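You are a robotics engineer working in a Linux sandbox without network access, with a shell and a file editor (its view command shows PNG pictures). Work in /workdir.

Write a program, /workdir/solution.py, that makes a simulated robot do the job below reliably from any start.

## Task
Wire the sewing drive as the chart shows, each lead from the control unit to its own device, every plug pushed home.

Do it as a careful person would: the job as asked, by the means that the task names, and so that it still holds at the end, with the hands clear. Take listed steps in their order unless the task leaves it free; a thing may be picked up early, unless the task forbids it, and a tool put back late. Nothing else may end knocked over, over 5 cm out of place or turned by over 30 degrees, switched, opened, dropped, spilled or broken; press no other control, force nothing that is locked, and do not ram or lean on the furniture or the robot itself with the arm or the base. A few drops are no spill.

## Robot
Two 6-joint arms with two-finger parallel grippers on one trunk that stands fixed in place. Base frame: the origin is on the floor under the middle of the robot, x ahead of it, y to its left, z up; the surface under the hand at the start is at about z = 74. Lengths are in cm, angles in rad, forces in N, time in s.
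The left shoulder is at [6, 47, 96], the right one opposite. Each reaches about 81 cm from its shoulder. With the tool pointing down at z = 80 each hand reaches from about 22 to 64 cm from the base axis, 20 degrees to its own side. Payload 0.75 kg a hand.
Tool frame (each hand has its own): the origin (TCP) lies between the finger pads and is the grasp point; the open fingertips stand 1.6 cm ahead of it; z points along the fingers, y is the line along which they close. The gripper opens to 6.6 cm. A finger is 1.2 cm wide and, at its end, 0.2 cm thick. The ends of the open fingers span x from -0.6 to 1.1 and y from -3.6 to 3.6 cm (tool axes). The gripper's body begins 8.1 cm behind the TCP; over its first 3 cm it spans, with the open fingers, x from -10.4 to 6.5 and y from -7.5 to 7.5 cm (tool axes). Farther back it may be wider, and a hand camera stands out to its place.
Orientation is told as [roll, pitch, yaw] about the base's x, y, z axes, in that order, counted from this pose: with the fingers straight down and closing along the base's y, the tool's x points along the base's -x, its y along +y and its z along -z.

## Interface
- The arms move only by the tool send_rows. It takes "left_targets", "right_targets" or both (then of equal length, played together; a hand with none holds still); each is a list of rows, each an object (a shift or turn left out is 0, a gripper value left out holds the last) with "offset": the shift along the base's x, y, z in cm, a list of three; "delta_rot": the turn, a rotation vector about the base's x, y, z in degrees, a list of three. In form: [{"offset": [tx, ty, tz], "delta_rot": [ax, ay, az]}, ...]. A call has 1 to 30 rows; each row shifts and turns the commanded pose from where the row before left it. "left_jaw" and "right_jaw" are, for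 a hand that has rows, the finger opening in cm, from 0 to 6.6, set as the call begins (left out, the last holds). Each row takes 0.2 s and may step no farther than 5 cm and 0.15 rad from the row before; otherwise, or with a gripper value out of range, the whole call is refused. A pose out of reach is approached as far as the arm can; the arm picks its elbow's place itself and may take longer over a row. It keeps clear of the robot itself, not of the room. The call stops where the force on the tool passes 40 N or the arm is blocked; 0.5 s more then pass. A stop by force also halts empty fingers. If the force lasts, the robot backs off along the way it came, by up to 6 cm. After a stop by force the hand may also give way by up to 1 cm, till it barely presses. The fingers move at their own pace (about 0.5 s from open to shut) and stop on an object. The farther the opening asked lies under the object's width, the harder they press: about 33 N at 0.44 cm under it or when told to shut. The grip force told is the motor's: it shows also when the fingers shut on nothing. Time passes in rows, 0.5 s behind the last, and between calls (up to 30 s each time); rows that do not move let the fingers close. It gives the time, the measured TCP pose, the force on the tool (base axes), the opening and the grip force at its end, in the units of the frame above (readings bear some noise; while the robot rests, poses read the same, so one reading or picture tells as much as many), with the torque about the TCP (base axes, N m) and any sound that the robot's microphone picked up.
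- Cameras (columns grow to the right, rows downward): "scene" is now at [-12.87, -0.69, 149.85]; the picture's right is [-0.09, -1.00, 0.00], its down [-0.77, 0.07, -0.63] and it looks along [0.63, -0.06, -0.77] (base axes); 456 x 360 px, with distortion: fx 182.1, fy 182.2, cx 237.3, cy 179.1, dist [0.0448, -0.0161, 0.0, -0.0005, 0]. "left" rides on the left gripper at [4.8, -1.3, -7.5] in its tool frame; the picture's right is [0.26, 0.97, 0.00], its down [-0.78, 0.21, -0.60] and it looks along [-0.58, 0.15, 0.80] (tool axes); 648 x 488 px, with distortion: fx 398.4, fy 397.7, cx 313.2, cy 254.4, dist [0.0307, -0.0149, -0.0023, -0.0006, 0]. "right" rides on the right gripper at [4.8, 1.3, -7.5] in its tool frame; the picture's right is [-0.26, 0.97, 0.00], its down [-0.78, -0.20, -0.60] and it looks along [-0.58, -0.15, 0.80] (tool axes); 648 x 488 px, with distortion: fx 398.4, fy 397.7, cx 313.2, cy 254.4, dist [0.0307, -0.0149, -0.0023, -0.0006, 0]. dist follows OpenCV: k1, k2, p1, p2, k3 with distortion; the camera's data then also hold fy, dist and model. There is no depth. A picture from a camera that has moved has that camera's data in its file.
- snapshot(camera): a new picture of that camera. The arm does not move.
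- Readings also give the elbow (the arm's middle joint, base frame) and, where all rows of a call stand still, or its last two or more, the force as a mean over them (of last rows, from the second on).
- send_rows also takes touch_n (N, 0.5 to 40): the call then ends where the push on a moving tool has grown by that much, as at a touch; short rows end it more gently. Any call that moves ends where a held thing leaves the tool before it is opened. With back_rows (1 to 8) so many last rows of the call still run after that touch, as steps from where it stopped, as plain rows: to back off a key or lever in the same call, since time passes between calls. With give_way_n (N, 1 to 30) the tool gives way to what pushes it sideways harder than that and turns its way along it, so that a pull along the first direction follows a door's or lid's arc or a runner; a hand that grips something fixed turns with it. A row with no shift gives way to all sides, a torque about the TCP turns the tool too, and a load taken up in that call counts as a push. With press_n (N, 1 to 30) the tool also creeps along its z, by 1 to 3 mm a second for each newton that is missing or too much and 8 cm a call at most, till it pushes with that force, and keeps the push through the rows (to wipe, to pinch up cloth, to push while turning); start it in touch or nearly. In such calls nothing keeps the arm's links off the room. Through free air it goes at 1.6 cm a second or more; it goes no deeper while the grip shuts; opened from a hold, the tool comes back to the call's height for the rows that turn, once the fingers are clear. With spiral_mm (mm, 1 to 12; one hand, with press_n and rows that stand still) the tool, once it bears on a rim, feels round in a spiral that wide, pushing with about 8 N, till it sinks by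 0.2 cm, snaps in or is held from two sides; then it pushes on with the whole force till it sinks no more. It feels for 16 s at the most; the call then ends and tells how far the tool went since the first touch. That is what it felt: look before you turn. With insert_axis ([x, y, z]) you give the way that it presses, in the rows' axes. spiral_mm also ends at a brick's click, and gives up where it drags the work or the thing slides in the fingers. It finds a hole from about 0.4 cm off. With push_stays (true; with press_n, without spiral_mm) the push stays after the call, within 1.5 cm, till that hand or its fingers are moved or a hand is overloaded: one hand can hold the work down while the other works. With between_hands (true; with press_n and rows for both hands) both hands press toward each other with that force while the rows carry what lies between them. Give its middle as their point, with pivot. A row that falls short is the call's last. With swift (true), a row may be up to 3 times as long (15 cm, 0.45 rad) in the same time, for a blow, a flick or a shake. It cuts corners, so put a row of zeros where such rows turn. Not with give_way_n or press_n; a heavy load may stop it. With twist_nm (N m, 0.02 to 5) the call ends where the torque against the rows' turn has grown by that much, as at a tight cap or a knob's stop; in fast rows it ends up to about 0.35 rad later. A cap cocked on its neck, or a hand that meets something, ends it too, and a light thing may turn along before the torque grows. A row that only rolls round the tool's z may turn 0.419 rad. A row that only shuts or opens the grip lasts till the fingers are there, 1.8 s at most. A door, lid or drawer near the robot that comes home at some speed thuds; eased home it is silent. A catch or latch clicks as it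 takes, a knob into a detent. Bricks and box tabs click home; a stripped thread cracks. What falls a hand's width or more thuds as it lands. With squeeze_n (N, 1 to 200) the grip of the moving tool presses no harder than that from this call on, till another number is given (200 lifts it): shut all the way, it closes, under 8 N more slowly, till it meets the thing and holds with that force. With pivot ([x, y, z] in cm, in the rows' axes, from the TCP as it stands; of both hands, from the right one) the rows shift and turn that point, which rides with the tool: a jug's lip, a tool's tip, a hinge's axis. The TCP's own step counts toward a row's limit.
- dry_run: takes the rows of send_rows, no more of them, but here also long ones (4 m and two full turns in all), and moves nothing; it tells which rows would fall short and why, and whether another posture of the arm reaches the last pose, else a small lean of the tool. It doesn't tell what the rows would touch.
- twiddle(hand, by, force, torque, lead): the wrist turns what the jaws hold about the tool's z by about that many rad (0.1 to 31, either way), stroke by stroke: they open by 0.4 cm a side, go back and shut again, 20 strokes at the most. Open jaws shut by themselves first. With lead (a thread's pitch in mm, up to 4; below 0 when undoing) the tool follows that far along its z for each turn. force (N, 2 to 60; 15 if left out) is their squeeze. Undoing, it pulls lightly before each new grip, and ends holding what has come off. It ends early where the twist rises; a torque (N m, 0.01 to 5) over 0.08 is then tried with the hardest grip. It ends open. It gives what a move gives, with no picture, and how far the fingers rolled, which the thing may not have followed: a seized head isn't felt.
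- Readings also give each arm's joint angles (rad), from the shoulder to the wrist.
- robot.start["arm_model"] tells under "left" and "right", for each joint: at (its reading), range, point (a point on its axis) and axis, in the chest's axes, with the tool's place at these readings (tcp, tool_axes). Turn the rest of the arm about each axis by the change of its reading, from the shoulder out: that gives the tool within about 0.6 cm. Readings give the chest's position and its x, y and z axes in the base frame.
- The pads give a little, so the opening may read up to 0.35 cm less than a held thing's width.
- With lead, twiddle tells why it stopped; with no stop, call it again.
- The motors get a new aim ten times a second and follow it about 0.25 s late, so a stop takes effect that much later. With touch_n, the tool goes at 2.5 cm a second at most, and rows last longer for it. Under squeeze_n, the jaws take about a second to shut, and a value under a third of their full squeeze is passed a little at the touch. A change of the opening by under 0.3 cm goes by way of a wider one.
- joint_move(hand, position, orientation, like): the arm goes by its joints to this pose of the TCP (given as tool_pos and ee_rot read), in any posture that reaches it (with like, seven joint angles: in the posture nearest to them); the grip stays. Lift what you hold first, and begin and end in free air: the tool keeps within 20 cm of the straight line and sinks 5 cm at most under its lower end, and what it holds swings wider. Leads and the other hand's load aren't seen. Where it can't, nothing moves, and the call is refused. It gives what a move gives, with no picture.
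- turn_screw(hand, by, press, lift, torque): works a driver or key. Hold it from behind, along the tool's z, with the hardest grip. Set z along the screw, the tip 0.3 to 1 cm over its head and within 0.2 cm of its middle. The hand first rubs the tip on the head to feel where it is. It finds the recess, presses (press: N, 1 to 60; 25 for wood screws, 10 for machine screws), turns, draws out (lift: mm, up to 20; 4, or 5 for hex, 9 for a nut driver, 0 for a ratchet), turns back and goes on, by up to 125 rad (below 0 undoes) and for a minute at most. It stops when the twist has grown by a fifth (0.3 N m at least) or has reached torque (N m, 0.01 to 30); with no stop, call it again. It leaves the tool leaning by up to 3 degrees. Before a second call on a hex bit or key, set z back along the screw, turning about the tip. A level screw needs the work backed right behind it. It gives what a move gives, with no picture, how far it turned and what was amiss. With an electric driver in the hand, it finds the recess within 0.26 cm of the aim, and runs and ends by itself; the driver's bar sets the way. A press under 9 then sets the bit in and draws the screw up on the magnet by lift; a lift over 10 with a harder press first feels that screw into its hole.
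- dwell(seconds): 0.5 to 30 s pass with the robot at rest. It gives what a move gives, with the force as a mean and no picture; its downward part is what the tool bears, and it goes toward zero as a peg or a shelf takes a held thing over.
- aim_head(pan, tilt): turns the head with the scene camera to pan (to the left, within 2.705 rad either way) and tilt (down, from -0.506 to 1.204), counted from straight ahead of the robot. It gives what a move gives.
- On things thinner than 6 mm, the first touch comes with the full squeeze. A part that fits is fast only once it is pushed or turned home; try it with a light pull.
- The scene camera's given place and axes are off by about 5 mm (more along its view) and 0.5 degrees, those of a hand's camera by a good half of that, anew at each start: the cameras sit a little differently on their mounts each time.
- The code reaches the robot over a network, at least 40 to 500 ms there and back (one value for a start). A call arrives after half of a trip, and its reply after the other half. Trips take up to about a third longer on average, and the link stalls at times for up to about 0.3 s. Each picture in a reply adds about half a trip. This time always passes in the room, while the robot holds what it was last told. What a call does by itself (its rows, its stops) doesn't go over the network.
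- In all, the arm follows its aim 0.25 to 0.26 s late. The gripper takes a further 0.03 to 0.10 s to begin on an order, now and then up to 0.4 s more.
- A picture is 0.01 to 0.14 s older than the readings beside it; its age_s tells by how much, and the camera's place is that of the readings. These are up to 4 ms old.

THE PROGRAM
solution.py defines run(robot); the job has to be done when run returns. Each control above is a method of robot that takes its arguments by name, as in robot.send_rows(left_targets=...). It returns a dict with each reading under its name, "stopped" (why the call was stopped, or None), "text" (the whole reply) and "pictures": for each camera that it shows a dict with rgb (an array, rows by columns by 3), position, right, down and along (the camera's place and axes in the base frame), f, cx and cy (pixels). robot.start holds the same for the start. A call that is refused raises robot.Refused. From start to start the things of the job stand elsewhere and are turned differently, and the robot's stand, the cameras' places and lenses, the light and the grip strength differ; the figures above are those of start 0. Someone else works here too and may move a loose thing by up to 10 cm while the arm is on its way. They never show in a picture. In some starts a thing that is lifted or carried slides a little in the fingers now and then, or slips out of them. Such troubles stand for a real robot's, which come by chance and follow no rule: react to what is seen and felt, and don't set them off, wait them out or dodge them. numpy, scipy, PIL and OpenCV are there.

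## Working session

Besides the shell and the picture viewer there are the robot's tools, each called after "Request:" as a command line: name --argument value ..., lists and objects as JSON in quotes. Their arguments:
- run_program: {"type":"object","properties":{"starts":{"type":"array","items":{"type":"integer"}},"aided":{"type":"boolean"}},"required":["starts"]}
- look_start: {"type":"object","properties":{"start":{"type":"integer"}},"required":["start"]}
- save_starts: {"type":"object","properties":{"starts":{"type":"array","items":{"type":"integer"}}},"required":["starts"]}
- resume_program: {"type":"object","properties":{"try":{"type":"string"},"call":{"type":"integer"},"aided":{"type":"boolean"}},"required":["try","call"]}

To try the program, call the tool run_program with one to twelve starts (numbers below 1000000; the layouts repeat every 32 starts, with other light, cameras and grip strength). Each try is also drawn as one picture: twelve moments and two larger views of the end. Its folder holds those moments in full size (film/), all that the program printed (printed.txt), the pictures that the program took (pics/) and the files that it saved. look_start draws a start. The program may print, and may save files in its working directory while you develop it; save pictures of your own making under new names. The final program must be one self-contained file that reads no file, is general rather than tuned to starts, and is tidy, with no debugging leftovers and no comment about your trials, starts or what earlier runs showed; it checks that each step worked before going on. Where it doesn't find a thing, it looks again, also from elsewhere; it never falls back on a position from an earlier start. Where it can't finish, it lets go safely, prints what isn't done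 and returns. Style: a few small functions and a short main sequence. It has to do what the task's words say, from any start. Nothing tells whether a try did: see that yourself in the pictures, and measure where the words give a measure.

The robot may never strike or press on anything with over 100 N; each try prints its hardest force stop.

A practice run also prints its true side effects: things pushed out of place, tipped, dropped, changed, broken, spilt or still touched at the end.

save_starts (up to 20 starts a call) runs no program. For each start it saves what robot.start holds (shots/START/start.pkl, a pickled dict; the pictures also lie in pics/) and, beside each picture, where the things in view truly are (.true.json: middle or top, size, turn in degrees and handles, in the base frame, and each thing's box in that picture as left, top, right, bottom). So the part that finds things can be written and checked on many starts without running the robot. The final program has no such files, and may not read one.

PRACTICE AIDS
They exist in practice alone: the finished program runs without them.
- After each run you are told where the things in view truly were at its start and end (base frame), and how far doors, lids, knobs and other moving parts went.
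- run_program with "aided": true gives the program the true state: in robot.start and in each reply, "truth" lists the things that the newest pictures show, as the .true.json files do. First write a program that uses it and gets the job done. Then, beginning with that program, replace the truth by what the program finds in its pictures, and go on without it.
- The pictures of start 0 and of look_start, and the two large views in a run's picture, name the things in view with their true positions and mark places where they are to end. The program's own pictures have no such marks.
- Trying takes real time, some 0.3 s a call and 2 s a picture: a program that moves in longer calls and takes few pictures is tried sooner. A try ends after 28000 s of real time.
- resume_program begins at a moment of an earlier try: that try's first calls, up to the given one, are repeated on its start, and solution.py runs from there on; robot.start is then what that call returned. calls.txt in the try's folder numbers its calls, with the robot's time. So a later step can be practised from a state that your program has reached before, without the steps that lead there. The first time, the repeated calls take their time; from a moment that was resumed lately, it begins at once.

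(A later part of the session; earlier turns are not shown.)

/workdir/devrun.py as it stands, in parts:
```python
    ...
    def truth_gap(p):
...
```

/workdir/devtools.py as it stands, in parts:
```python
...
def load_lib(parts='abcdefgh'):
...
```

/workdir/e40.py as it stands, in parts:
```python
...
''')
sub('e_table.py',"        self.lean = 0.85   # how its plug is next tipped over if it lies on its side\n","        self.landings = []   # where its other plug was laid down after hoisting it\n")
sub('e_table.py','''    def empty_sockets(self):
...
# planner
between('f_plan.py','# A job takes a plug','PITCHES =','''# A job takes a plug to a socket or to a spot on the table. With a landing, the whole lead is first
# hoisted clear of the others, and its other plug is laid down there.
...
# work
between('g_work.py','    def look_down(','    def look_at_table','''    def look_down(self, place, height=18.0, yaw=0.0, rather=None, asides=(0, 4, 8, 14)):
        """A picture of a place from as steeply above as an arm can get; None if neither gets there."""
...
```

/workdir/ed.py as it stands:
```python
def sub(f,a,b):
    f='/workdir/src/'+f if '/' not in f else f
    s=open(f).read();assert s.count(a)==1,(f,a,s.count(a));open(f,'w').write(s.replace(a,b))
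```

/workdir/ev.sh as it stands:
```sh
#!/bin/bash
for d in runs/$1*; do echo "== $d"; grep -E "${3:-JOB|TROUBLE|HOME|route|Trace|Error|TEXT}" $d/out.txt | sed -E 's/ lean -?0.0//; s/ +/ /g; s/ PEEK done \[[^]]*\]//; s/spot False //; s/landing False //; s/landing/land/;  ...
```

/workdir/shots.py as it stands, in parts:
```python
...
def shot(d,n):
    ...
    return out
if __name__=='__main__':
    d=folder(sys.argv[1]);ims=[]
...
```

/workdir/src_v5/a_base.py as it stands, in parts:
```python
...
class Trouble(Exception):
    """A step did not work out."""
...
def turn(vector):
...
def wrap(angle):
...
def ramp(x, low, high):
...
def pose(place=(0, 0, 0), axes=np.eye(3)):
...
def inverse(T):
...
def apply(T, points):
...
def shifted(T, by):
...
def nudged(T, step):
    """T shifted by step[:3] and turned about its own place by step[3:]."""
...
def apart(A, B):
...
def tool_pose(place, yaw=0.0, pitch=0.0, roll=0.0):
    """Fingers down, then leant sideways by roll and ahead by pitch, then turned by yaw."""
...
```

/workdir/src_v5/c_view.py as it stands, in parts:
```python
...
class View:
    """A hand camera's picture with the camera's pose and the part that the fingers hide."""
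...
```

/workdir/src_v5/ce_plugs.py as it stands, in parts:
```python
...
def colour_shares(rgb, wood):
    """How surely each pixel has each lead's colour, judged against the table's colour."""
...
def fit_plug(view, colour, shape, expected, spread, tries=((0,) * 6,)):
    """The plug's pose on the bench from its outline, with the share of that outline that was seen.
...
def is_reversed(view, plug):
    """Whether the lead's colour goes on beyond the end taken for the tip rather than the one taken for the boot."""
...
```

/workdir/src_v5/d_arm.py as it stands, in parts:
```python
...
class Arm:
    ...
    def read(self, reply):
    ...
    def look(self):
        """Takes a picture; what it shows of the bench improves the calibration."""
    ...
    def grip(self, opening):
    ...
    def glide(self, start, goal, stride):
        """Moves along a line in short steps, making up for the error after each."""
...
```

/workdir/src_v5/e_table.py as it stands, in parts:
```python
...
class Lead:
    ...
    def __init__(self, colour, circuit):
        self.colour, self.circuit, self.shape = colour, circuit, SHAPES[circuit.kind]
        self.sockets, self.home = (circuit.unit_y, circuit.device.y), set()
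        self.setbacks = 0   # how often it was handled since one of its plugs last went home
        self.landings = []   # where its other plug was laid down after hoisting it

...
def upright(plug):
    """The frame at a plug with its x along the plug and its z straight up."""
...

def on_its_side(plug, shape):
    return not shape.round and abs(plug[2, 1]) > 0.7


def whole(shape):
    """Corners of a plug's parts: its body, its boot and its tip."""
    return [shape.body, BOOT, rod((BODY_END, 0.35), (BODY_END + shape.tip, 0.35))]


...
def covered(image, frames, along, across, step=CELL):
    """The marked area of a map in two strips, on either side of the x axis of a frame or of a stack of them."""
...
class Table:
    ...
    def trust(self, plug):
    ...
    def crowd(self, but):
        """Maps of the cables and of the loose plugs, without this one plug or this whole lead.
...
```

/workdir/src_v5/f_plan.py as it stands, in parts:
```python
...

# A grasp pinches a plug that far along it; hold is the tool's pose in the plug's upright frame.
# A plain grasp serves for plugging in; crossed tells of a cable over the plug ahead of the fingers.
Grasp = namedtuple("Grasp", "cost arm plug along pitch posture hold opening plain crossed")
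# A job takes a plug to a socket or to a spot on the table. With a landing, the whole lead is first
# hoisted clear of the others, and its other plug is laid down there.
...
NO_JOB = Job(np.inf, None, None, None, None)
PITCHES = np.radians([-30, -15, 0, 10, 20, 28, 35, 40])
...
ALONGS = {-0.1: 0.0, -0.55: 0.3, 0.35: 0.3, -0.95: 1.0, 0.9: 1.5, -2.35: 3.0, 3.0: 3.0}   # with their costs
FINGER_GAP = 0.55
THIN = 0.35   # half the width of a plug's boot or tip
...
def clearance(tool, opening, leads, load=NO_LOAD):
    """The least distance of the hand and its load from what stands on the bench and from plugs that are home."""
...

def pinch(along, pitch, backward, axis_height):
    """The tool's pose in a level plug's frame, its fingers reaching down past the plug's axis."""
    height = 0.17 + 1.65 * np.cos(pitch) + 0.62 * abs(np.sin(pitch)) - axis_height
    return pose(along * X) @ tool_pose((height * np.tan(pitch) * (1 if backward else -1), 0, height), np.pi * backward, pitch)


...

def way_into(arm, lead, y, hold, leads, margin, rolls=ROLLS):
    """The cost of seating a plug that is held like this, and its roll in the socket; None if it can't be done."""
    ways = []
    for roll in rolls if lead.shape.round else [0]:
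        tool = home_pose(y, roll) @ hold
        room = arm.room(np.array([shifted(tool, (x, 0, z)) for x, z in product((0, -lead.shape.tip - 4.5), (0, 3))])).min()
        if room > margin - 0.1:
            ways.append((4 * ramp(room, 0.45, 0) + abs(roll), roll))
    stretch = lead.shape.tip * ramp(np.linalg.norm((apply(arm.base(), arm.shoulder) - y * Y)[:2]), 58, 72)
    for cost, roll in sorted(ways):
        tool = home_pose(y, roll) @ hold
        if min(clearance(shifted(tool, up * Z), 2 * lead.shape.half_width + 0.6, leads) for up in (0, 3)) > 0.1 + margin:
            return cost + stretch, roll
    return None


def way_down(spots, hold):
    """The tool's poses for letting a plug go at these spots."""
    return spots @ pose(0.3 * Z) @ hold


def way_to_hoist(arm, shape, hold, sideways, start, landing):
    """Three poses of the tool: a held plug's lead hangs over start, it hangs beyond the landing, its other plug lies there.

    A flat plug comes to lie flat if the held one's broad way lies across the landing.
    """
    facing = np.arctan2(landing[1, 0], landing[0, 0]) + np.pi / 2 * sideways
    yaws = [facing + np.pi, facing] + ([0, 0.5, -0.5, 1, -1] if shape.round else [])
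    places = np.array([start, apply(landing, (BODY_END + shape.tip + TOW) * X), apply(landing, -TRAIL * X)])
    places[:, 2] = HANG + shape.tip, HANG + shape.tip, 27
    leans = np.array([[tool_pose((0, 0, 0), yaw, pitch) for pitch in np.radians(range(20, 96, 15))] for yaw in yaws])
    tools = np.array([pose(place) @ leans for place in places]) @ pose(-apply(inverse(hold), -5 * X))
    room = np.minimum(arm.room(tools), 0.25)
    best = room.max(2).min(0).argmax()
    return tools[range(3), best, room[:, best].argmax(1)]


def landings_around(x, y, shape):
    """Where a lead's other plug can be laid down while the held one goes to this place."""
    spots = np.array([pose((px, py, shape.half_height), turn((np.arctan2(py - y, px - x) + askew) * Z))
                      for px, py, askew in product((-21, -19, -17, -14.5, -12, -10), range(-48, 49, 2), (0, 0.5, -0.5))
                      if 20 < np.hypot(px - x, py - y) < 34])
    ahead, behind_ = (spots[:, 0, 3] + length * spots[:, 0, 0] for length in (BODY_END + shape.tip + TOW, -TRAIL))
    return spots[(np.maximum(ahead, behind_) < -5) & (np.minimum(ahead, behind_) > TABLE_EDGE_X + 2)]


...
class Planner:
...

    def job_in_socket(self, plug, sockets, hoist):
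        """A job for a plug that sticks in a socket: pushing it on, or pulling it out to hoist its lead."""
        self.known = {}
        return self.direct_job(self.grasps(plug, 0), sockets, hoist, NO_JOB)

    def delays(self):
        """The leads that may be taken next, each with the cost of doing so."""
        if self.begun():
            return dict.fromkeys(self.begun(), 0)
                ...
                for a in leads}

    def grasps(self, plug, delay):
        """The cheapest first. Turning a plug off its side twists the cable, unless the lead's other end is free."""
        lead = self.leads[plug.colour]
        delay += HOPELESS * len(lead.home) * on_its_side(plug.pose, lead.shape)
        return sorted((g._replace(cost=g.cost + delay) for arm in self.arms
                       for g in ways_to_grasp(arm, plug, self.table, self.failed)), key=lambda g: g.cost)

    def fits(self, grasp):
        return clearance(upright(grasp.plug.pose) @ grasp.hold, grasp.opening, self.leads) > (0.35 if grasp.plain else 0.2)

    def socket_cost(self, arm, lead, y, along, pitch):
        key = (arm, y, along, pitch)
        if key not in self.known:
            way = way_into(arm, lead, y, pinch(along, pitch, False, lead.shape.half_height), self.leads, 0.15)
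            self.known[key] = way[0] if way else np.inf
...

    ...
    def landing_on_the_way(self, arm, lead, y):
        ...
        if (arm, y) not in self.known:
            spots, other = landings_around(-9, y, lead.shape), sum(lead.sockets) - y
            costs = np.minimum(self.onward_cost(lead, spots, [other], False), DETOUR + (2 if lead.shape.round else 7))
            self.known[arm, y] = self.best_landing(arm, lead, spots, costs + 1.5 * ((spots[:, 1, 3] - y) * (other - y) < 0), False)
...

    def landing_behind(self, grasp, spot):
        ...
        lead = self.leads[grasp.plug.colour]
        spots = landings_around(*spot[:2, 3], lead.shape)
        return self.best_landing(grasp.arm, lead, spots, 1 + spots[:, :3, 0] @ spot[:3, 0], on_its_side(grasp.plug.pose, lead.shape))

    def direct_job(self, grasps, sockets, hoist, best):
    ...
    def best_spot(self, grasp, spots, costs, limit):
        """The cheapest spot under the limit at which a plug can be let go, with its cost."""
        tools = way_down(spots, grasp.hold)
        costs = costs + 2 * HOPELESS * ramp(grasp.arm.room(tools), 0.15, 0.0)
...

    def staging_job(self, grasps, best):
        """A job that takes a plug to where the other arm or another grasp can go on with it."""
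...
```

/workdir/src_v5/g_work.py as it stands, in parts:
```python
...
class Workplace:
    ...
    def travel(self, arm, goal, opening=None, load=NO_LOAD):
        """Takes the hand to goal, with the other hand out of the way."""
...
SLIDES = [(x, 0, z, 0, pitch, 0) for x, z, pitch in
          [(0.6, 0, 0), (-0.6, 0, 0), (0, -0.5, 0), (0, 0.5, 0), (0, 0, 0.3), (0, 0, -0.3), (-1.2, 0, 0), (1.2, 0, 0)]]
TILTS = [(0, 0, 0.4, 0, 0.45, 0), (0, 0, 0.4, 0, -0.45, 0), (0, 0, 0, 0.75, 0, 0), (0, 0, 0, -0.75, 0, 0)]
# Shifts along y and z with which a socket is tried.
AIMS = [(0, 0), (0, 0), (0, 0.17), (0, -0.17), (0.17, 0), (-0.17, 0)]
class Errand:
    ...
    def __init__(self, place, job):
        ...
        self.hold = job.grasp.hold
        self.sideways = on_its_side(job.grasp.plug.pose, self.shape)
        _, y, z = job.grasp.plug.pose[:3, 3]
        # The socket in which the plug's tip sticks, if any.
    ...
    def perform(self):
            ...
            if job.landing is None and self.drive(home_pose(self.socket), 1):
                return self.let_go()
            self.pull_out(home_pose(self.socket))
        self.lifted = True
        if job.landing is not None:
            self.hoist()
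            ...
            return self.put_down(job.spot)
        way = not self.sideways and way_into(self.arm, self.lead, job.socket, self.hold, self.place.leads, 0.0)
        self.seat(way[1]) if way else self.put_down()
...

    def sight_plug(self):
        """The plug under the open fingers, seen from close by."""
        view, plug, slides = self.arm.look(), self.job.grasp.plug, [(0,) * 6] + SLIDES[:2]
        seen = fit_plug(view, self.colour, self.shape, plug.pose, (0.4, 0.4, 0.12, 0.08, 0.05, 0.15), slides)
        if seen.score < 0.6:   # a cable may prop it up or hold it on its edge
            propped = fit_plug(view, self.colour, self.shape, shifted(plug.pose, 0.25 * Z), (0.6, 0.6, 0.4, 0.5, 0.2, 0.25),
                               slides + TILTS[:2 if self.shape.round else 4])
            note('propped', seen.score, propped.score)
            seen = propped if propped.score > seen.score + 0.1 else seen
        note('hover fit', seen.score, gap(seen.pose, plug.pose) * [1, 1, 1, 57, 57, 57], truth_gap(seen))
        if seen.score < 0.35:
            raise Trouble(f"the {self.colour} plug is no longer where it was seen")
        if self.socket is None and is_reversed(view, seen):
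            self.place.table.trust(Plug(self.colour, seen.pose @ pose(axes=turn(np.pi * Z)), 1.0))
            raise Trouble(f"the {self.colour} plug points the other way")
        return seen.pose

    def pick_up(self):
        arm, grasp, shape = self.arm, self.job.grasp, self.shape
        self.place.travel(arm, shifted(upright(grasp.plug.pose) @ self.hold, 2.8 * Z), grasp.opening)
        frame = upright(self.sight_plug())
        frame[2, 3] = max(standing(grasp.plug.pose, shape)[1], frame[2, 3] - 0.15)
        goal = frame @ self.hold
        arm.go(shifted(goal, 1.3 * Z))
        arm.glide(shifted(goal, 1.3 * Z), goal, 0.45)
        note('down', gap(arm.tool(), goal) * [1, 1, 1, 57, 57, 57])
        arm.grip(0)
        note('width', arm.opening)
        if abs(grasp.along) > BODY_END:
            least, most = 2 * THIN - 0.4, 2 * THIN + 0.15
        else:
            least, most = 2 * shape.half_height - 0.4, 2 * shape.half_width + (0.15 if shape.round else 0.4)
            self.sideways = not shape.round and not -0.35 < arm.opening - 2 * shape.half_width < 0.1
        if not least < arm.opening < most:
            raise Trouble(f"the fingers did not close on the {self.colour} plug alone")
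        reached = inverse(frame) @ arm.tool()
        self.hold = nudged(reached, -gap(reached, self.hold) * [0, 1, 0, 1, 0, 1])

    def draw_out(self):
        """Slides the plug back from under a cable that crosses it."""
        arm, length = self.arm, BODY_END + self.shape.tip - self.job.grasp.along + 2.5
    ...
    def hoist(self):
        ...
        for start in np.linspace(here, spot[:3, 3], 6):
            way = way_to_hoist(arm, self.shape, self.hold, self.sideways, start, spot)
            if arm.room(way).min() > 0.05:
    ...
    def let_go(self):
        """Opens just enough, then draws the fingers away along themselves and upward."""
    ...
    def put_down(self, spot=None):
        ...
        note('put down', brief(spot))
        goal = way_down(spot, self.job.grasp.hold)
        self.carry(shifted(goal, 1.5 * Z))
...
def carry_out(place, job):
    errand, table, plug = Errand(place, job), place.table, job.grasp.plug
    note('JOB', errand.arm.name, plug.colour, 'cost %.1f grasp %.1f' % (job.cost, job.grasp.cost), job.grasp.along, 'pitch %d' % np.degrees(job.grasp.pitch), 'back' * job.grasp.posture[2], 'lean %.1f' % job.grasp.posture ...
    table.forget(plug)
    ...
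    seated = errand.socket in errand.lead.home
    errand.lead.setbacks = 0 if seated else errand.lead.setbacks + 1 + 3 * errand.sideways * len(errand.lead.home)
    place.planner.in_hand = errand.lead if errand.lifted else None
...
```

```bash
cd /workdir && cat > t40.py <<'E'
from shots import *
import re
L=load_lib();L.note=lambda *a:None
def cases(pre):
    for d in sorted(glob.glob('/workdir/runs/%s*/'%pre)):
        job=None;last=None
        for l in open(d+'out.txt'):
            m=re.match(r'(\d+) JOB \w+ (\w+) .* from \((\S+) (\S+) (\S+) yaw (-?\d+)\)',l)
            if m: job=m
            if ' hover fit ' in l and job and job[2] in('red','blue') and float(job[5])<2:
                yield d,int(l.split()[0]),job[2],[float(job[k]) for k in (3,4,5,6)]
def view_of(d,n):
    s=shot(d,n);v=L.View(s['pic'],s['camera'],s['mount'],s['opening']);v.shares=L.colour_shares(v.rgb,s['wood']);return v,s
def true_z(s,c,xy):
    B=s['bench'];cs=[(L.apply(L.inverse(B),t['centre']),t['tilt']) for t in s['truth'] if t['name']==c+' plug']
    return min(cs,key=lambda k:np.linalg.norm(k[0][:2]-xy)) if cs else (np.zeros(3),0)
if __name__=='__main__':
  for pre in sys.argv[1:]:
    for d,n,c,(x,y,z,yaw) in cases(pre):
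        v,s=view_of(d,n);shape=L.SHAPES['flat' if c=='red' else 'square'];r=[]
        for roll,h in ((0,.7),(.75,1.12),(-.75,1.12),(np.pi/2,1.0)):
            T=L.pose((x,y,h),L.turn(np.radians(yaw)*L.Z)@L.turn(roll*L.X))
            sp=(0.5,0.35,0.35,0.2,0.12,0.15)
            f=L.fit_plug(v,c,shape,T,sp,[(0,)*6,(.6,0,0,0,0,0),(-.6,0,0,0,0,0)])
            rr=np.degrees(np.arctan2(f.pose[2,1],f.pose[2,2]))
            r.append((f.score,rr,f.pose[2,3]))
        t,tilt=true_z(s,c,(x,y));b=int(np.argmax([k[0] for k in r]))
        print(d.split('/')[-2][1:].replace('_start','_'),n,c[0],'plan %.1f true %.2f t%d'%(z,t[2],tilt),'best',b,' | '.join('%.2f %d %.2f'%k for k in r))
E
python t40.py 021 022 > /tmp/t40.txt; wc -l /tmp/t40.txt; awk '$7>0.85 || $10!=0' /tmp/t40.txt; awk '$7<=0.85 && $10==0 {m=$15>$19?$15:$19; m=m>$23?m:$23; printf "%.2f/%.2f ", $11, m}' /tmp/t40.txt
```

```text
169 /tmp/t40.txt
21_0 358 r plan 0.7 true 1.20 t82 best 1 0.45 15 0.88 | 0.72 23 1.08 | 0.47 -42 1.15 | 0.23 85 1.07
21_0 376 r plan 0.7 true 1.50 t76 best 3 0.33 -1 0.99 | 0.48 54 0.95 | 0.33 -38 1.30 | 0.90 69 1.40
21_0 480 r plan 0.7 true 1.00 t92 best 3 0.39 10 0.39 | 0.28 45 0.98 | 0.29 -56 0.60 | 0.89 90 1.03
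21_0 489 r plan 1.0 true 1.00 t92 best 3 0.34 -3 0.83 | 0.27 46 1.18 | 0.27 -50 0.95 | 0.80 89 0.98
21_0 962 b plan 0.7 true 1.50 t62 best 0 0.51 1 0.95 | 0.41 35 0.83 | 0.42 -34 0.90 | 0.49 90 1.47
21_0 1015 b plan 0.7 true 1.50 t73 best 1 0.38 0 0.96 | 0.92 37 1.50 | 0.48 -45 0.86 | 0.19 90 0.99
21_0 1023 b plan 0.7 true 1.50 t73 best 1 0.24 -6 0.74 | 0.90 36 1.49 | 0.49 -45 1.01 | 0.25 84 1.06
21_0 1083 b plan 0.7 true 1.10 t74 best 0 0.83 0 1.13 | 0.44 51 0.94 | 0.48 -53 0.90 | 0.49 93 0.58
21_1 635 b plan 1.0 true 1.00 t90 best 3 0.55 -6 0.52 | 0.43 42 1.12 | 0.44 -39 1.16 | 0.80 89 1.10
21_4 442 b plan 0.7 true 1.00 t85 best 0 0.93 -8 1.04 | 0.59 54 0.94 | 0.58 -28 0.66 | 0.36 80 0.87
21_7 92 b plan 0.7 true 1.00 t81 best 0 0.85 3 0.97 | 0.43 48 0.86 | 0.50 -54 0.82 | 0.30 92 0.75
21_7 109 b plan 1.0 true 1.30 t79 best 3 0.48 3 1.01 | 0.33 39 1.33 | 0.37 -43 1.15 | 0.63 93 1.24
21_7 125 b plan 0.7 true 1.20 t90 best 2 0.58 12 0.28 | 0.35 30 0.95 | 0.76 -57 1.04 | 0.44 82 1.28
21_7 141 b plan 0.7 true 1.20 t90 best 3 0.60 0 0.68 | 0.48 54 0.73 | 0.86 -66 0.98 | 0.90 112 1.07
21_7 157 b plan 0.7 true 1.20 t90 best 2 0.57 5 1.17 | 0.62 29 0.78 | 0.88 -59 1.19 | 0.29 104 0.69
21_7 182 b plan 0.7 true 1.20 t89 best 3 0.62 1 0.96 | 0.49 48 0.74 | 0.90 -65 1.16 | 0.94 113 1.23
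21_7 197 b plan 0.7 true 1.60 t75 best 3 0.48 -9 0.83 | 0.31 53 0.83 | 0.30 -47 1.19 | 0.68 83 1.51
21_7 277 b plan 0.7 true 1.20 t90 best 3 0.45 1 0.38 | 0.32 42 1.07 | 0.30 -46 1.17 | 0.54 88 1.10
21_7 291 b plan 1.0 true 1.00 t90 best 0 0.76 6 0.30 | 0.62 38 1.22 | 0.62 -54 1.12 | 0.69 89 1.02
21_7 307 b plan 1.0 true 1.10 t90 best 3 0.41 -8 0.85 | 0.37 59 0.33 | 0.30 -40 1.04 | 0.96 79 1.08
21_9 72 b plan 0.7 true 1.00 t90 best 2 0.58 1 0.84 | 0.65 47 0.98 | 0.89 -18 0.90 | 0.37 107 0.70
21_9 264 b plan 0.7 true 0.90 t82 best 0 0.90 0 0.98 | 0.53 53 0.91 | 0.63 -59 0.72 | 0.31 104 0.35
21_9 306 b plan 1.0 true 1.30 t94 best 3 0.31 -1 0.68 | 0.51 65 0.28 | 0.25 -48 1.05 | 0.93 95 1.22
21_9 320 b plan 1.0 true 1.00 t90 best 3 0.41 -2 0.94 | 0.50 66 0.08 | 0.25 -42 1.15 | 0.91 88 1.03
21_9 385 b plan 1.0 true 1.00 t90 best 3 0.65 2 0.91 | 0.44 40 1.31 | 0.46 -46 1.21 | 0.85 91 0.98
21_9 400 b plan 0.7 true 1.20 t90 best 2 0.63 12 1.38 | 0.61 40 1.08 | 0.92 -48 1.22 | 0.20 95 0.80
21_9 413 b plan 0.7 true 1.20 t90 best 2 0.53 9 1.40 | 0.55 40 1.37 | 0.86 -48 1.18 | 0.27 98 0.91
21_9 426 b plan 0.7 true 1.20 t90 best 2 0.63 11 1.44 | 0.61 42 1.25 | 0.93 -48 1.23 | 0.34 93 1.03
21_9 439 b plan 0.7 true 1.20 t90 best 2 0.65 11 1.48 | 0.63 41 1.31 | 0.93 -47 1.23 | 0.34 93 1.09
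21_9 506 b plan 0.7 true 1.60 t68 best 0 0.54 12 -0.27 | 0.26 42 1.15 | 0.26 -41 1.16 | 0.36 89 1.05
21_9 522 b plan 1.0 true 1.00 t90 best 3 0.40 7 0.39 | 0.31 45 1.07 | 0.36 -48 1.23 | 0.83 90 1.00
21_9 537 b plan 0.7 true 1.20 t90 best 2 0.61 11 1.50 | 0.63 44 1.57 | 0.89 -44 1.24 | 0.32 91 0.80
21_9 552 b plan 0.7 true 1.20 t90 best 2 0.65 12 1.58 | 0.63 44 1.61 | 0.90 -41 1.28 | 0.30 79 0.81
21_9 567 b plan 0.7 true 1.20 t90 best 2 0.60 13 1.42 | 0.60 44 1.49 | 0.92 -45 1.24 | 0.31 96 0.99
21_9 630 b plan 1.0 true 1.60 t68 best 0 0.55 1 0.35 | 0.24 32 0.87 | 0.48 -60 0.60 | 0.53 98 1.19
21_9 644 b plan 0.7 true 1.20 t89 best 2 0.61 13 1.30 | 0.61 40 1.25 | 0.93 -46 1.18 | 0.33 97 1.01
21_9 658 b plan 0.7 true 1.20 t90 best 2 0.51 6 1.29 | 0.57 33 1.34 | 0.92 -45 1.17 | 0.31 98 0.70
21_9 673 b plan 0.7 true 1.20 t90 best 2 0.58 7 1.55 | 0.55 38 1.51 | 0.91 -41 1.24 | 0.24 105 0.57
21_9 687 b plan 0.7 true 1.20 t90 best 2 0.50 5 1.15 | 0.53 32 1.32 | 0.93 -44 1.15 | 0.37 100 1.18
21_9 755 b plan 0.7 true 1.30 t83 best 3 0.36 -15 0.28 | 0.30 46 1.17 | 0.29 -28 0.65 | 0.41 90 1.38
21_9 813 b plan 0.7 true 1.60 t90 best 3 0.55 4 0.53 | 0.37 55 0.67 | 0.55 -58 0.69 | 0.83 109 1.54
21_9 827 b plan 0.7 true 1.20 t90 best 2 0.58 0 0.96 | 0.49 49 0.76 | 0.92 -65 1.12 | 0.91 114 1.13
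21_9 843 b plan 1.0 true 1.00 t90 best 3 0.45 -1 0.79 | 0.40 42 1.27 | 0.34 -46 0.99 | 0.87 89 0.97
21_9 857 b plan 0.7 true 1.20 t90 best 3 0.30 -7 0.88 | 0.30 41 1.08 | 0.29 -38 0.94 | 0.92 72 1.02
21_9 915 b plan 0.7 true 1.40 t90 best 3 0.37 1 1.16 | 0.25 53 0.74 | 0.20 -43 1.10 | 0.63 91 1.23
21_9 923 b plan 1.0 true 1.40 t90 best 3 0.56 -4 1.00 | 0.40 44 1.14 | 0.40 -46 1.01 | 0.78 91 1.23
21_9 1038 b plan 1.0 true 1.20 t90 best 1 0.57 -9 0.57 | 0.87 60 1.19 | 0.51 -58 0.41 | 0.28 91 1.11
21_9 1052 b plan 0.7 true 1.10 t90 best 3 0.57 0 -0.12 | 0.47 59 0.38 | 0.56 -67 0.14 | 0.89 102 1.11
21_9 1067 b plan 1.0 true 1.00 t90 best 3 0.61 -1 0.90 | 0.36 40 1.24 | 0.38 -47 1.07 | 0.92 88 0.98
21_9 1184 b plan 1.0 true 1.00 t90 best 3 0.42 -6 0.48 | 0.29 56 0.56 | 0.28 -44 1.03 | 0.92 90 1.06
21_9 1197 b plan 1.0 true 1.00 t90 best 3 0.40 -2 0.92 | 0.45 66 0.01 | 0.18 -43 1.26 | 0.90 89 0.97
22_11 559 b plan 0.7 true 1.00 t90 best 2 0.46 5 1.30 | 0.59 39 1.06 | 0.93 -24 1.08 | 0.26 84 0.83
22_12 461 r plan 1.0 true 1.00 t90 best 3 0.30 6 0.72 | 0.25 43 1.04 | 0.39 -70 0.79 | 0.82 91 0.73
22_12 484 r plan 0.7 true 0.90 t84 best 0 0.68 -4 0.78 | 0.48 29 0.80 | 0.51 -43 1.04 | 0.37 87 1.05
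22_2 331 r plan 0.7 true 1.20 t90 best 2 0.50 1 0.83 | 0.58 24 0.39 | 0.91 -52 1.20 | 0.40 66 0.76
22_2 588 r plan 0.7 true 1.20 t90 best 3 0.56 -8 0.78 | 0.74 64 0.78 | 0.47 -44 0.92 | 0.93 70 1.23
22_2 812 r plan 0.7 true 1.00 t90 best 3 0.48 15 0.37 | 0.50 18 0.29 | 0.44 -59 1.08 | 0.91 89 0.93
22_2 827 r plan 0.7 true 1.00 t77 best 0 0.97 0 0.91 | 0.46 56 0.92 | 0.45 -50 0.95 | 0.46 89 0.63
22_2 924 b plan 0.7 true 1.20 t90 best 2 0.61 11 1.28 | 0.58 40 0.97 | 0.78 -50 1.13 | 0.38 81 0.88
22_5 344 r plan 0.7 true 1.00 t78 best 0 0.90 -1 0.90 | 0.61 58 0.69 | 0.44 -49 0.93 | 0.33 82 1.01
22_7 71 b plan 0.7 true 1.00 t76 best 0 0.92 0 1.09 | 0.46 45 0.98 | 0.46 -28 0.67 | 0.47 88 1.20
22_7 115 b plan 0.7 true 1.30 t70 best 0 0.43 13 0.83 | 0.30 48 1.28 | 0.30 -37 1.59 | 0.21 105 0.75
22_7 489 r plan 0.7 true 1.10 t74 best 0 0.85 -1 0.88 | 0.52 33 0.66 | 0.55 -43 0.90 | 0.42 66 1.04
22_8 106 b plan 0.7 true 1.30 t85 best 1 0.42 12 1.40 | 0.80 33 1.22 | 0.55 -35 1.25 | 0.25 90 1.00
22_8 195 b plan 0.7 true 1.00 t75 best 0 0.68 -2 1.07 | 0.52 45 0.87 | 0.58 -55 0.39 | 0.45 108 1.18
22_8 211 b plan 0.7 true 1.60 t85 best 1 0.26 0 0.86 | 0.81 33 1.51 | 0.53 -44 1.37 | 0.19 99 0.97
22_8 293 b plan 0.7 true 1.10 t90 best 2 0.47 -7 0.66 | 0.49 48 0.91 | 0.65 -32 0.98 | 0.42 102 1.05
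22_8 369 b plan 0.7 true 1.00 t90 best 0 0.80 -18 0.92 | 0.50 41 0.91 | 0.79 -21 0.89 | 0.40 72 0.63
22_8 384 b plan 0.7 true 1.00 t90 best 2 0.53 2 1.23 | 0.63 39 1.02 | 0.84 -25 1.05 | 0.32 90 0.87
22_8 401 b plan 0.7 true 1.20 t90 best 1 0.32 -3 1.08 | 0.76 66 0.72 | 0.51 -24 0.68 | 0.47 88 1.22
22_8 409 b plan 0.7 true 1.20 t90 best 1 0.34 2 1.06 | 0.75 66 0.78 | 0.38 -35 1.10 | 0.52 89 1.23
22_8 458 b plan 0.7 true 1.00 t90 best 3 0.33 -1 0.65 | 0.19 39 1.31 | 0.18 -41 1.22 | 0.65 90 1.01
22_8 724 b plan 0.7 true 1.20 t90 best 3 0.51 -8 1.01 | 0.50 18 0.81 | 0.38 -34 1.04 | 0.70 106 0.99
22_8 810 b plan 0.7 true 1.40 t69 best 2 0.54 0 1.50 | 0.55 40 1.19 | 0.62 -35 1.18 | 0.37 78 1.13
22_8 825 b plan 0.7 true 1.10 t90 best 3 0.33 -5 0.57 | 0.38 57 0.61 | 0.31 -27 0.92 | 0.57 89 1.25
22_8 999 b plan 0.7 true 1.30 t69 best 0 0.53 0 0.84 | 0.39 32 1.02 | 0.39 -34 0.93 | 0.40 87 1.07
22_8 1124 r plan 0.7 true 0.90 t90 best 1 0.86 10 0.94 | 0.91 15 0.75 | 0.64 -52 0.94 | 0.48 67 1.28
22_8 1141 r plan 0.7 true 1.00 t90 best 3 0.40 -1 0.98 | 0.25 41 1.13 | 0.34 -64 0.28 | 0.84 86 0.97
22_8 1365 r plan 0.7 true 1.00 t90 best 3 0.43 1 0.86 | 0.24 54 0.81 | 0.21 -56 0.81 | 0.85 91 0.69
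22_8 1381 r plan 0.7 true 1.10 t90 best 3 0.50 2 0.12 | 0.40 14 0.09 | 0.34 -58 0.73 | 0.94 74 0.91
22_8 1451 r plan 0.7 true 1.20 t90 best 1 0.65 -9 1.03 | 0.87 53 0.95 | 0.62 -41 1.24 | 0.28 76 0.45
22_8 1466 r plan 0.7 true 1.20 t71 best 0 0.55 0 0.81 | 0.43 49 0.93 | 0.40 -30 0.75 | 0.39 82 0.61
22_9 60 b plan 0.7 true 1.40 t64 best 0 0.50 0 0.98 | 0.41 35 0.98 | 0.40 -32 0.84 | 0.33 86 1.13
22_9 106 b plan 0.7 true 0.90 t82 best 0 0.93 0 0.96 | 0.50 52 0.89 | 0.56 -57 0.81 | 0.40 94 0.98
22_9 515 r plan 0.7 true 1.10 t72 best 0 0.92 0 1.05 | 0.37 42 0.92 | 0.36 -46 0.99 | 0.35 90 0.68
0.78/0.48 0.92/0.67 0.89/0.57 0.84/0.51 0.90/0.54 0.76/0.58 0.94/0.64 0.78/0.48 0.74/0.49 0.69/0.41 0.93/0.53 0.48/0.40 0.91/0.65 0.90/0.51 0.85/0.47 0.93/0.66 0.93/0.62 0.95/0.59 0.90/0.59 0.80/0.47 0.89/0.58 0.92/0.63 0.93/0.48 0.84/0.45 0.85/0.49 0.76/0.52 0.93/0.64 0.91/0.61 0.75/0.47 0.93/0.63 0.94/0.48 0.92/0.64 0.83/0.59 0.81/0.52 0.94/0.52 0.93/0.56 0.92/0.61 0.64/0.34 0.91/0.63 0.95/0.60 0.51/0.39 0.93/0.47 0.95/0.64 0.94/0.61 0.89/0.56 0.86/0.59 0.93/0.62 0.79/0.57 0.86/0.53 0.90/0.59 0.97/0.65 0.85/0.54 0.82/0.55 0.64/0.38 0.88/0.53 0.74/0.50 0.91/0.57 0.91/0.55 0.94/0.63 0.93/0.61 0.92/0.58 0.97/0.52 0.94/0.64 0.84/0.45 0.94/0.57 0.92/0.61 0.86/0.54 0.90/0.56 0.90/0.54 0.86/0.64 0.95/0.55 0.95/0.49 0.90/0.60 0.83/0.42 0.89/0.55 0.86/0.54 0.93/0.61 0.70/0.37 0.84/0.63 0.73/0.52 0.84/0.55 0.95/0.63 0.84/0.51 0.89/0.57 
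```

```bash
cd /workdir && awk '$1>=300 && $1<=700' runs/021_start9/out.txt | grep -E "JOB|width|TROUBLE|put down|HOME" | sed -E 's/ +/ /g; s/cost [0-9.]+ grasp [0-9.]+//; s/spot False //; s/landing False //' | cut -c1-150
```

```text
300 HOME blue -20.00 PEEK done [-0. -1. -8.] b(-13.7 -3.6 1.3 y29 t94) b(-1.5 -20.0 3.3 y-180 t88)
304 JOB right blue  -0.10 pitch 0 lean -0.0 side from (-13.6 -3.6 1.0 yaw 70) spot (-16.5 -0.0 0.7 yaw 90) to None
311 width 1.27
311 put down (-16.5 -0.0 0.7 yaw 90) 0.85
318 JOB right blue  -0.10 pitch 10 lean -0.0 side from (-17.2 0.3 1.0 yaw 59) spot (-15.0 4.0 0.7 yaw 150) to None
325 width 1.30
325 put down (-15.0 4.0 0.7 yaw 150) -0.85
333 JOB right blue  -0.10 pitch 0 lean 0.0 from (-1.5 -20.0 3.2 yaw 0) spot (-14.5 4.0 0.7 yaw 102) to -20.00
340 width 1.87
379 HOME blue -20.00 PEEK done [ 0. 1. -7.] b(-13.7 -4.5 1.0 y32 t90) b(-1.5 -20.0 3.2 y-180 t89)
383 JOB right blue  -2.35 pitch 10 lean -0.0 crossed side from (-13.8 -4.5 1.0 yaw 29) spot (-18.0 -2.0 0.7 yaw 119) to None
390 width 0.61
391 put down (-18.0 -2.0 0.7 yaw 119) 0.85
398 JOB right blue  -0.10 pitch 10 lean -0.0 from (-14.2 0.6 0.7 yaw 29) to 0.00
405 width 2.22
405 TROUBLE the fingers did not close on the blue plug alone
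411 JOB right blue  -0.55 pitch 20 lean -0.0 crossed from (-14.4 0.5 0.7 yaw 20) to 0.00
418 width 2.24
418 TROUBLE the fingers did not close on the blue plug alone
424 JOB right blue  0.35 pitch 10 lean -0.0 from (-14.5 0.9 0.7 yaw 29) to 0.00
431 width 2.23
431 TROUBLE the fingers did not close on the blue plug alone
437 JOB right blue  -0.95 pitch 0 lean -0.0 from (-14.7 0.9 0.7 yaw 29) to 0.00
444 width 1.29
444 put down (-13.5 5.1 0.7 yaw 119) -0.85
451 JOB right blue  -0.10 pitch 0 lean 0.0 from (-1.5 -20.0 3.2 yaw 0) spot (-12.0 -48.0 0.7 yaw -96) to -20.00
458 width 1.91
498 HOME blue -20.00 PEEK done [ 0. -0. -8.] b(-2.3 -35.4 1.6 y-58 t68) b(-1.5 -20.0 3.2 y-180 t90)
504 JOB right blue  -0.95 pitch -14 back lean 0.0 from (-1.9 -35.7 0.7 yaw -10) spot (-18.0 -4.0 0.7 yaw 119) to None
511 width 1.31
511 put down (-18.0 -4.0 0.7 yaw 119) 0.85
519 JOB right blue  -0.10 pitch 10 back lean 0.0 side from (-19.3 -4.2 1.0 yaw -19) spot (-12.0 -0.0 0.7 yaw 90) to None
527 width 1.31
527 put down (-12.0 -0.0 0.7 yaw 90) -0.85
534 JOB right blue  0.35 pitch 10 lean 0.0 from (-16.2 -5.7 0.7 yaw -140) to 0.00
542 width 2.29
542 TROUBLE the fingers did not close on the blue plug alone
549 JOB right blue  -0.10 pitch 0 lean 0.0 from (-16.0 -5.5 0.7 yaw -140) to 0.00
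557 width 2.23
557 TROUBLE the fingers did not close on the blue plug alone
564 JOB right blue  -0.55 pitch 10 lean 0.0 from (-16.2 -5.5 0.7 yaw -140) to 0.00
572 width 2.28
572 TROUBLE the fingers did not close on the blue plug alone
579 JOB right blue  -0.10 pitch 0 lean 0.0 from (-1.5 -20.0 3.2 yaw 0) spot (-14.5 2.0 0.7 yaw 104) to -20.00
586 width 1.92
626 HOME blue -20.00 PEEK done [-1. 0. -8.] b(-12.3 -4.0 1.6 y31 t68) b(-1.4 -20.0 3.2 y-180 t90)
628 JOB right blue  0.35 pitch 10 back lean -0.0 side from (-12.1 -4.2 1.0 yaw 160) spot (-18.0 -4.0 0.7 yaw 119) to None
635 width 1.90
635 put down (-18.0 -4.0 0.7 yaw 119) 0.00
641 JOB right blue  -0.10 pitch 20 lean -0.0 from (-18.7 -4.0 0.7 yaw 170) to 0.00
649 width 2.28
649 TROUBLE the fingers did not close on the blue plug alone
656 JOB right blue  -0.55 pitch 28 lean -0.0 from (-18.6 -4.0 0.7 yaw 160) to 0.00
663 width 2.27
663 TROUBLE the fingers did not close on the blue plug alone
670 JOB right blue  0.35 pitch 10 lean -0.0 from (-18.6 -3.7 0.7 yaw 160) to 0.00
678 width 2.28
678 TROUBLE the fingers did not close on the blue plug alone
685 JOB right blue  -0.95 pitch 35 lean -0.0 from (-18.6 -3.6 0.7 yaw 160) to 0.00
692 width 0.54
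692 TROUBLE the fingers did not close on the blue plug alone
699 JOB right blue  -0.10 pitch 0 lean 0.0 from (-1.5 -20.0 3.2 yaw 0) spot (-14.5 2.0 0.7 yaw 104) to -20.00
```

```bash
cd /workdir && cat > e50.py <<'E'
from ed import sub
def between(f,a,b,new):
    f='/workdir/src/'+f;s=open(f).read();i=s.index(a);j=s.index(b,i);open(f,'w').write(s[:i]+new+s[j:])
between('e_table.py','def on_its_side','def whole','''def roll_of(plug, shape):
    """How far a plug is rolled from lying flat, up to a quarter turn either way."""
    return 0.0 if shape.round else wrap(2 * np.arctan2(plug[2, 1], plug[2, 2])) / 2


def axis_height(shape, roll):
    return shape.half_width * abs(np.sin(roll)) + shape.half_height * abs(np.cos(roll))


''')
between('f_plan.py','# A grasp pinches','# A job takes','''# A grasp pinches a plug that far along it; hold is the tool's pose in the plug's frame. The hand leans round
# the plug's axis by lean as it takes it and by tipping as it lays it down; sideways, it has the broad faces.
# A plain grasp serves for plugging in; crossed tells of a cable over the plug ahead of the fingers.
Grasp = namedtuple("Grasp", "cost arm plug along pitch posture hold lean tipping sideways opening plain crossed")
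''')
between('f_plan.py','def pinch(','def way_into','''def pinch(along, pitch, backward, reach):
    """The tool's pose in a level plug's frame, its fingers ending just short of that far under the plug's axis."""
    height = 0.17 + 1.65 * np.cos(pitch) + 0.62 * abs(np.sin(pitch)) - reach
    return pose(along * X) @ tool_pose((height * np.tan(pitch) * (1 if backward else -1), 0, height), np.pi * backward, pitch)


def leaning(lean):
    return pose(axes=turn(lean * X))


def ways_to_lean(lead, frame, roll, along):
    """Ways to take a rolled plug: lean, tipping, sideways, and the cost of that.

    The closing fingers square up a body that is a little askew. The second plug of a lead has to be
    turned flat by the hand, best by its round boot. Next to the drive, the hand may lean away from it.
    """
    sideways, ways = abs(roll) > np.pi / 4, []
    askew = roll - np.pi / 2 * np.sign(roll) * sideways
    lean = np.clip(askew - np.clip(askew, -0.2, 0.2), -0.45, 0.45)
    for away in np.sign(frame[0, 1]) * np.array([0, 0.22, 0.44] if frame[0, 3] > -7 else [0]):
        if lead.shape.round or abs(along) > BODY_END or abs(lean + away - askew) < 0.35:
            ways.append((lean + away, 0.0, sideways, 6 * abs(away) + 3 * abs(lean) + 12 * sideways * len(lead.home)))
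    for whole_roll in (roll, roll - np.pi * np.sign(roll)) if lead.home and abs(roll) > 0.3 else ():
        first = np.clip(whole_roll / 2, -0.7, 0.7) if along < -BODY_END else lean
        in_hand = whole_roll - (first if along < -BODY_END else askew)
        tipping = np.clip(-in_hand, -0.8, 0.8)
        if abs(in_hand + tipping) < 0.8 and tipping:
            ways.append((first, tipping, True, 8 * abs(in_hand + tipping) + 3 * (tipping * lead.tipping > 0)))
    return ways


def ways_to_grasp(arm, plug, table, failed):
    """Grasps on the body, the boot or the tip."""
    lead, frame, (cables, others) = table.leads[plug.colour], upright(plug.pose), table.crowd(plug)
    shape, roll = lead.shape, roll_of(plug.pose, lead.shape)
    tried = [g for g in failed if g.plug.colour == plug.colour and apart(g.plug.pose, plug.pose) < 2.5]
    for along in [a for a in ALONGS if a < BODY_END + shape.tip - 1]:
        crossed = covered(cables, frame, (along, BODY_END + shape.tip + 0.5), (0, shape.half_width + 0.5)) > 0.4
        for lean, tipping, sideways, cost in ways_to_lean(lead, frame, roll, along):
            inner = THIN if abs(along) > BODY_END else shape.half_height if sideways else shape.half_width
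            reach = axis_height(shape, roll) - (inner + FINGER_GAP + 0.1) * abs(np.sin(lean))
            beside = (inner + 0.15, inner + FINGER_GAP + 0.5)
            cost += ALONGS[along] + 6 * covered(cables, frame, (along - 0.85, along + 0.85), beside) + 2 * crossed
            cost += 6 * ramp(plug.score, 0.7, 0.45)
            for pitch, backward in product(PITCHES, (False, True)) if reach > 0.3 else ():
                hold = pinch(along, pitch, backward, reach if sideways else min(reach, shape.half_height))
                room, overhang = arm.room(frame @ leaning(lean) @ hold), 2.2 * np.sin(pitch) * (1 if backward else -1)
                if room > 0.02 and (along > -BODY_END or overhang < 0.1):
                    extra = 12 * covered(others, frame, (along - 0.8 + min(overhang, 0), along + 0.8 + max(overhang, 0)), beside)
                    extra += 4 * ramp(room, 0.3, 0) + 1.5 * abs(pitch - 0.4)
                    extra += sum(1 + 2 * (g.along == along) + (g.pitch == pitch) + (g.arm is arm) for g in tried)
                    plain = not (backward or sideways) and reach > 0.45 and pitch >= 0 and -1 < along < 0.5
                    yield Grasp(cost + extra, arm, plug, along, pitch, (arm.name, pitch, backward, lean, tipping),
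                                hold, lean, tipping, sideways, 2 * (inner + FINGER_GAP), plain, crossed)


''')
between('f_plan.py','def way_down','def way_to_hoist','''def way_down(spots, grasp):
    """The tool's poses for letting a plug go at these spots."""
    return spots @ pose((0.3 + abs(grasp.tipping)) * Z) @ leaning(grasp.tipping) @ grasp.hold


''')
sub('f_plan.py','''    return spots[(np.maximum(ahead, behind_) < -5) & (np.minimum(ahead, behind_) > TABLE_EDGE_X + 2)]''',
'''    return spots[(np.maximum(ahead, behind_) < -5) & (ahead > TABLE_EDGE_X + margin) & (behind_ > TABLE_EDGE_X + 2)]''')
sub('f_plan.py','''def landings_around(x, y, shape):
    """Where a lead's other plug can be laid down while the held one goes to this place."""''','''def landings_around(x, y, shape, margin):
    """Where a lead's other plug can be laid down, this far from the table's edge, while the held one goes to x, y."""''')
sub('f_plan.py','product((-21, -19, -17, -14.5, -12, -10), range(-48, 49, 2), (0, 0.5, -0.5))','product((-19, -17, -14.5, -12, -10), range(-48, 49, 2), (0, 0.5, -0.5))')
sub('f_plan.py','landings_around(-9, y, lead.shape)','landings_around(-9, y, lead.shape, 7.5)')
sub('f_plan.py','landings_around(*spot[:2, 3], lead.shape)','landings_around(*spot[:2, 3], lead.shape, 10)')
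sub('f_plan.py','DETOUR + (2 if lead.shape.round else 7))','DETOUR + (2 if lead.shape.round else 13))')
sub('f_plan.py','on_its_side(grasp.plug.pose, lead.shape))','grasp.sideways)')
between('f_plan.py','    def job_in_socket','    def delays','''    def job_in_socket(self, plug, sockets, afresh):
        """A job for a plug that sticks in a socket: pushing it on, or pulling it out to begin its lead afresh."""
        self.known = {}
        grasps = [g for g in self.grasps(plug, 0) if g.plain and not g.lean]
        job = self.direct_job(grasps, sockets, afresh, NO_JOB)
        return self.staging_job(grasps, job) if afresh else job

''')
between('f_plan.py','    def grasps(self','    def socket_cost','''    def grasps(self, plug, delay):
        return sorted((g._replace(cost=g.cost + delay) for arm in self.arms
                       for g in ways_to_grasp(arm, plug, self.table, self.failed)), key=lambda g: g.cost)

    def fits(self, grasp):
        tool = upright(grasp.plug.pose) @ leaning(grasp.lean) @ grasp.hold
        return clearance(tool, grasp.opening, self.leads) > (0.35 if grasp.plain else 0.2)

''')
sub('f_plan.py','way_down(spots, grasp.hold)','way_down(spots, grasp)')
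sub('e_table.py','''        self.landings = []''','''        self.tipping = 0.0   # how one of its plugs was last tipped over
        self.landings = []''')
between('g_work.py','TILTS = ','# Shifts along','''TILTS = [(0, 0, 0.4, 0, 0.45, 0), (0, 0, 0.4, 0, -0.45, 0)]
''')
sub('g_work.py','''        self.sideways = on_its_side(job.grasp.plug.pose, self.shape)
''','')
sub('g_work.py','way = not self.sideways and way_into(','way = way_into(')
between('g_work.py','    def sight_plug','    def draw_out','''    def sight_plug(self):
        """The plug under the open fingers, seen from close by."""
        view, plug, shape, slides = self.arm.look(), self.job.grasp.plug, self.shape, [(0,) * 6] + SLIDES[:2]
        seen = fit_plug(view, self.colour, shape, plug.pose, (0.4, 0.4, 0.12, 0.08, 0.05, 0.15), slides)
        if seen.score < 0.75 and self.socket is None:   # its cable may prop it up or hold it on its edge
            rolls = [0] if shape.round else [0, np.pi / 4, -np.pi / 4, np.pi / 2]
            flat = shifted(upright(plug.pose), (0.1 - plug.pose[2, 3]) * Z)
            fits = [fit_plug(view, self.colour, shape, flat @ pose(axis_height(shape, roll) * Z) @ leaning(roll),
                             (0.5, 0.45, 0.4, 0.2, 0.2, 0.2), slides + [gap(leaning(-roll) @ nudged(np.eye(4), np.array(tilt)) @ leaning(roll), np.eye(4)) for tilt in TILTS])
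                    for roll in rolls]
            note('propped', seen.score, [round(f.score, 2) for f in fits])
            seen = max(fits + [seen], key=lambda fit: fit.score + 0.1 * (fit is seen))
        note('hover fit', seen.score, gap(seen.pose, plug.pose) * [1, 1, 1, 57, 57, 57], 'roll %d' % np.degrees(roll_of(seen.pose, shape)), truth_gap(seen))
        if seen.score < 0.35:
            raise Trouble(f"the {self.colour} plug is no longer where it was seen")
        if self.socket is None and is_reversed(view, seen):
            self.place.table.trust(Plug(self.colour, seen.pose @ pose(axes=turn(np.pi * Z)), 1.0))
            raise Trouble(f"the {self.colour} plug points the other way")
        if abs(np.sin(roll_of(seen.pose, shape) - roll_of(plug.pose, shape))) > 0.3:
            self.place.table.trust(seen._replace(score=1.0))
            raise Trouble(f"the {self.colour} plug lies on another side than it seemed")
        return seen.pose

    def pick_up(self):
        arm, grasp, shape = self.arm, self.job.grasp, self.shape
        over = shifted(upright(grasp.plug.pose) @ leaning(grasp.lean) @ self.hold, 2.8 * Z)
        self.place.travel(arm, over if self.socket is None else shifted(over, -3 * X), grasp.opening)
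        if self.socket is not None:
            arm.go(over, 0.8)
        seen = self.sight_plug()
        frame = upright(seen) @ leaning(grasp.lean)
        frame[2, 3] = max(axis_height(shape, roll_of(grasp.plug.pose, shape)), frame[2, 3] - 0.15)
        goal = frame @ self.hold
        arm.go(shifted(goal, -1.3 * frame[:3, 2] * -1))
        arm.glide(shifted(goal, 1.3 * frame[:3, 2]), goal, 0.45)
        note('down', gap(arm.tool(), goal) * [1, 1, 1, 57, 57, 57])
        arm.grip(0)
        note('width', arm.opening)
        if not -0.4 < arm.opening - grasp.opening + 2 * FINGER_GAP < (0.15 if shape.round or grasp.sideways else 0.03):
            raise Trouble(f"the fingers did not close squarely on the {self.colour} plug alone")
        reached = inverse(frame) @ arm.tool()
        self.hold = nudged(reached, -gap(reached, self.hold) * [0, 1, 0, 1, 0, 1])

''')
sub('g_work.py','-1.3 * frame[:3, 2] * -1','1.3 * frame[:3, 2]')
sub('g_work.py','self.hold, self.sideways, start','self.hold, self.job.grasp.sideways, start')
sub('g_work.py','way_down(spot, self.job.grasp.hold)','way_down(spot, self.job.grasp)')
sub('g_work.py','''        self.let_go()
        self.spots.append(spot)
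''','''        self.let_go()
        self.spots.append(spot)
        self.lead.tipping = self.job.grasp.tipping
''')
sub('g_work.py',"'lean %.1f' % job.grasp.posture[3], 'crossed' * int(job.grasp.crossed), 'side' * int(errand.sideways), 'from', brief(plug.pose),","'lean %.1f' % job.grasp.lean, 'tip %.1f' % job.grasp.tipping if job.grasp.tipping else '', 'crossed' * int(job.grasp.crossed), 'side' * int(job.grasp.sideways), 'from', brief(plug.pose), 'roll %d' % np.degrees(roll_of(plug.pose, errand.shape)) if roll_of(plug.pose, errand.shape) else '',")
sub('g_work.py',' + 3 * errand.sideways * len(errand.lead.home)','')
E
python e50.py && grep -n "on_its_side\|standing(\|self.sideways" src/*.py; for c in red blue; do grep -h -E "JOB|width|HOME" runs/02[12]*/out.txt | awk -v c=$c '/JOB/{col=$4; w=""} /width/{w=$3} /HOME/{if(col==c) printf "%s ", w}' | tr ' ' '\n' | sort | uniq -c | tr '\n' ' '; echo; done; grep -h -E "JOB|width" runs/02[12]*/out.txt | awk '/JOB/{col=$4;a=$9} /width/{if(a>-2 && a<2 && (col=="red"||col=="blue") && ($3<1.8||$3>1.97)) printf "%s ", $3}'
```

```text
      1 1.86       3 1.87       4 1.88       7 1.89       6 1.90       5 1.91       8 1.92       3 1.93       3 1.94 
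      2 1.86       3 1.87       3 1.88      13 1.89      13 1.90       8 1.91       8 1.92       1 1.93       1 1.94       5 1.95       1 1.97       1 1.98 
0.00 1.29 1.30 1.30 0.00 2.01 1.29 1.31 1.27 1.27 1.30 1.30 1.29 1.28 1.27 1.30 2.22 2.24 2.23 1.29 1.31 1.31 2.29 2.23 2.28 2.28 2.27 2.28 0.54 1.30 1.31 1.34 1.30 1.29 1.29 1.31 1.30 2.27 1.29 2.03 1.31 1.30 2.23 2.32 2.30 2.29 2.22 1.98 1.29 2.05 1.30 1.32 1.31 1.28 2.21 
```

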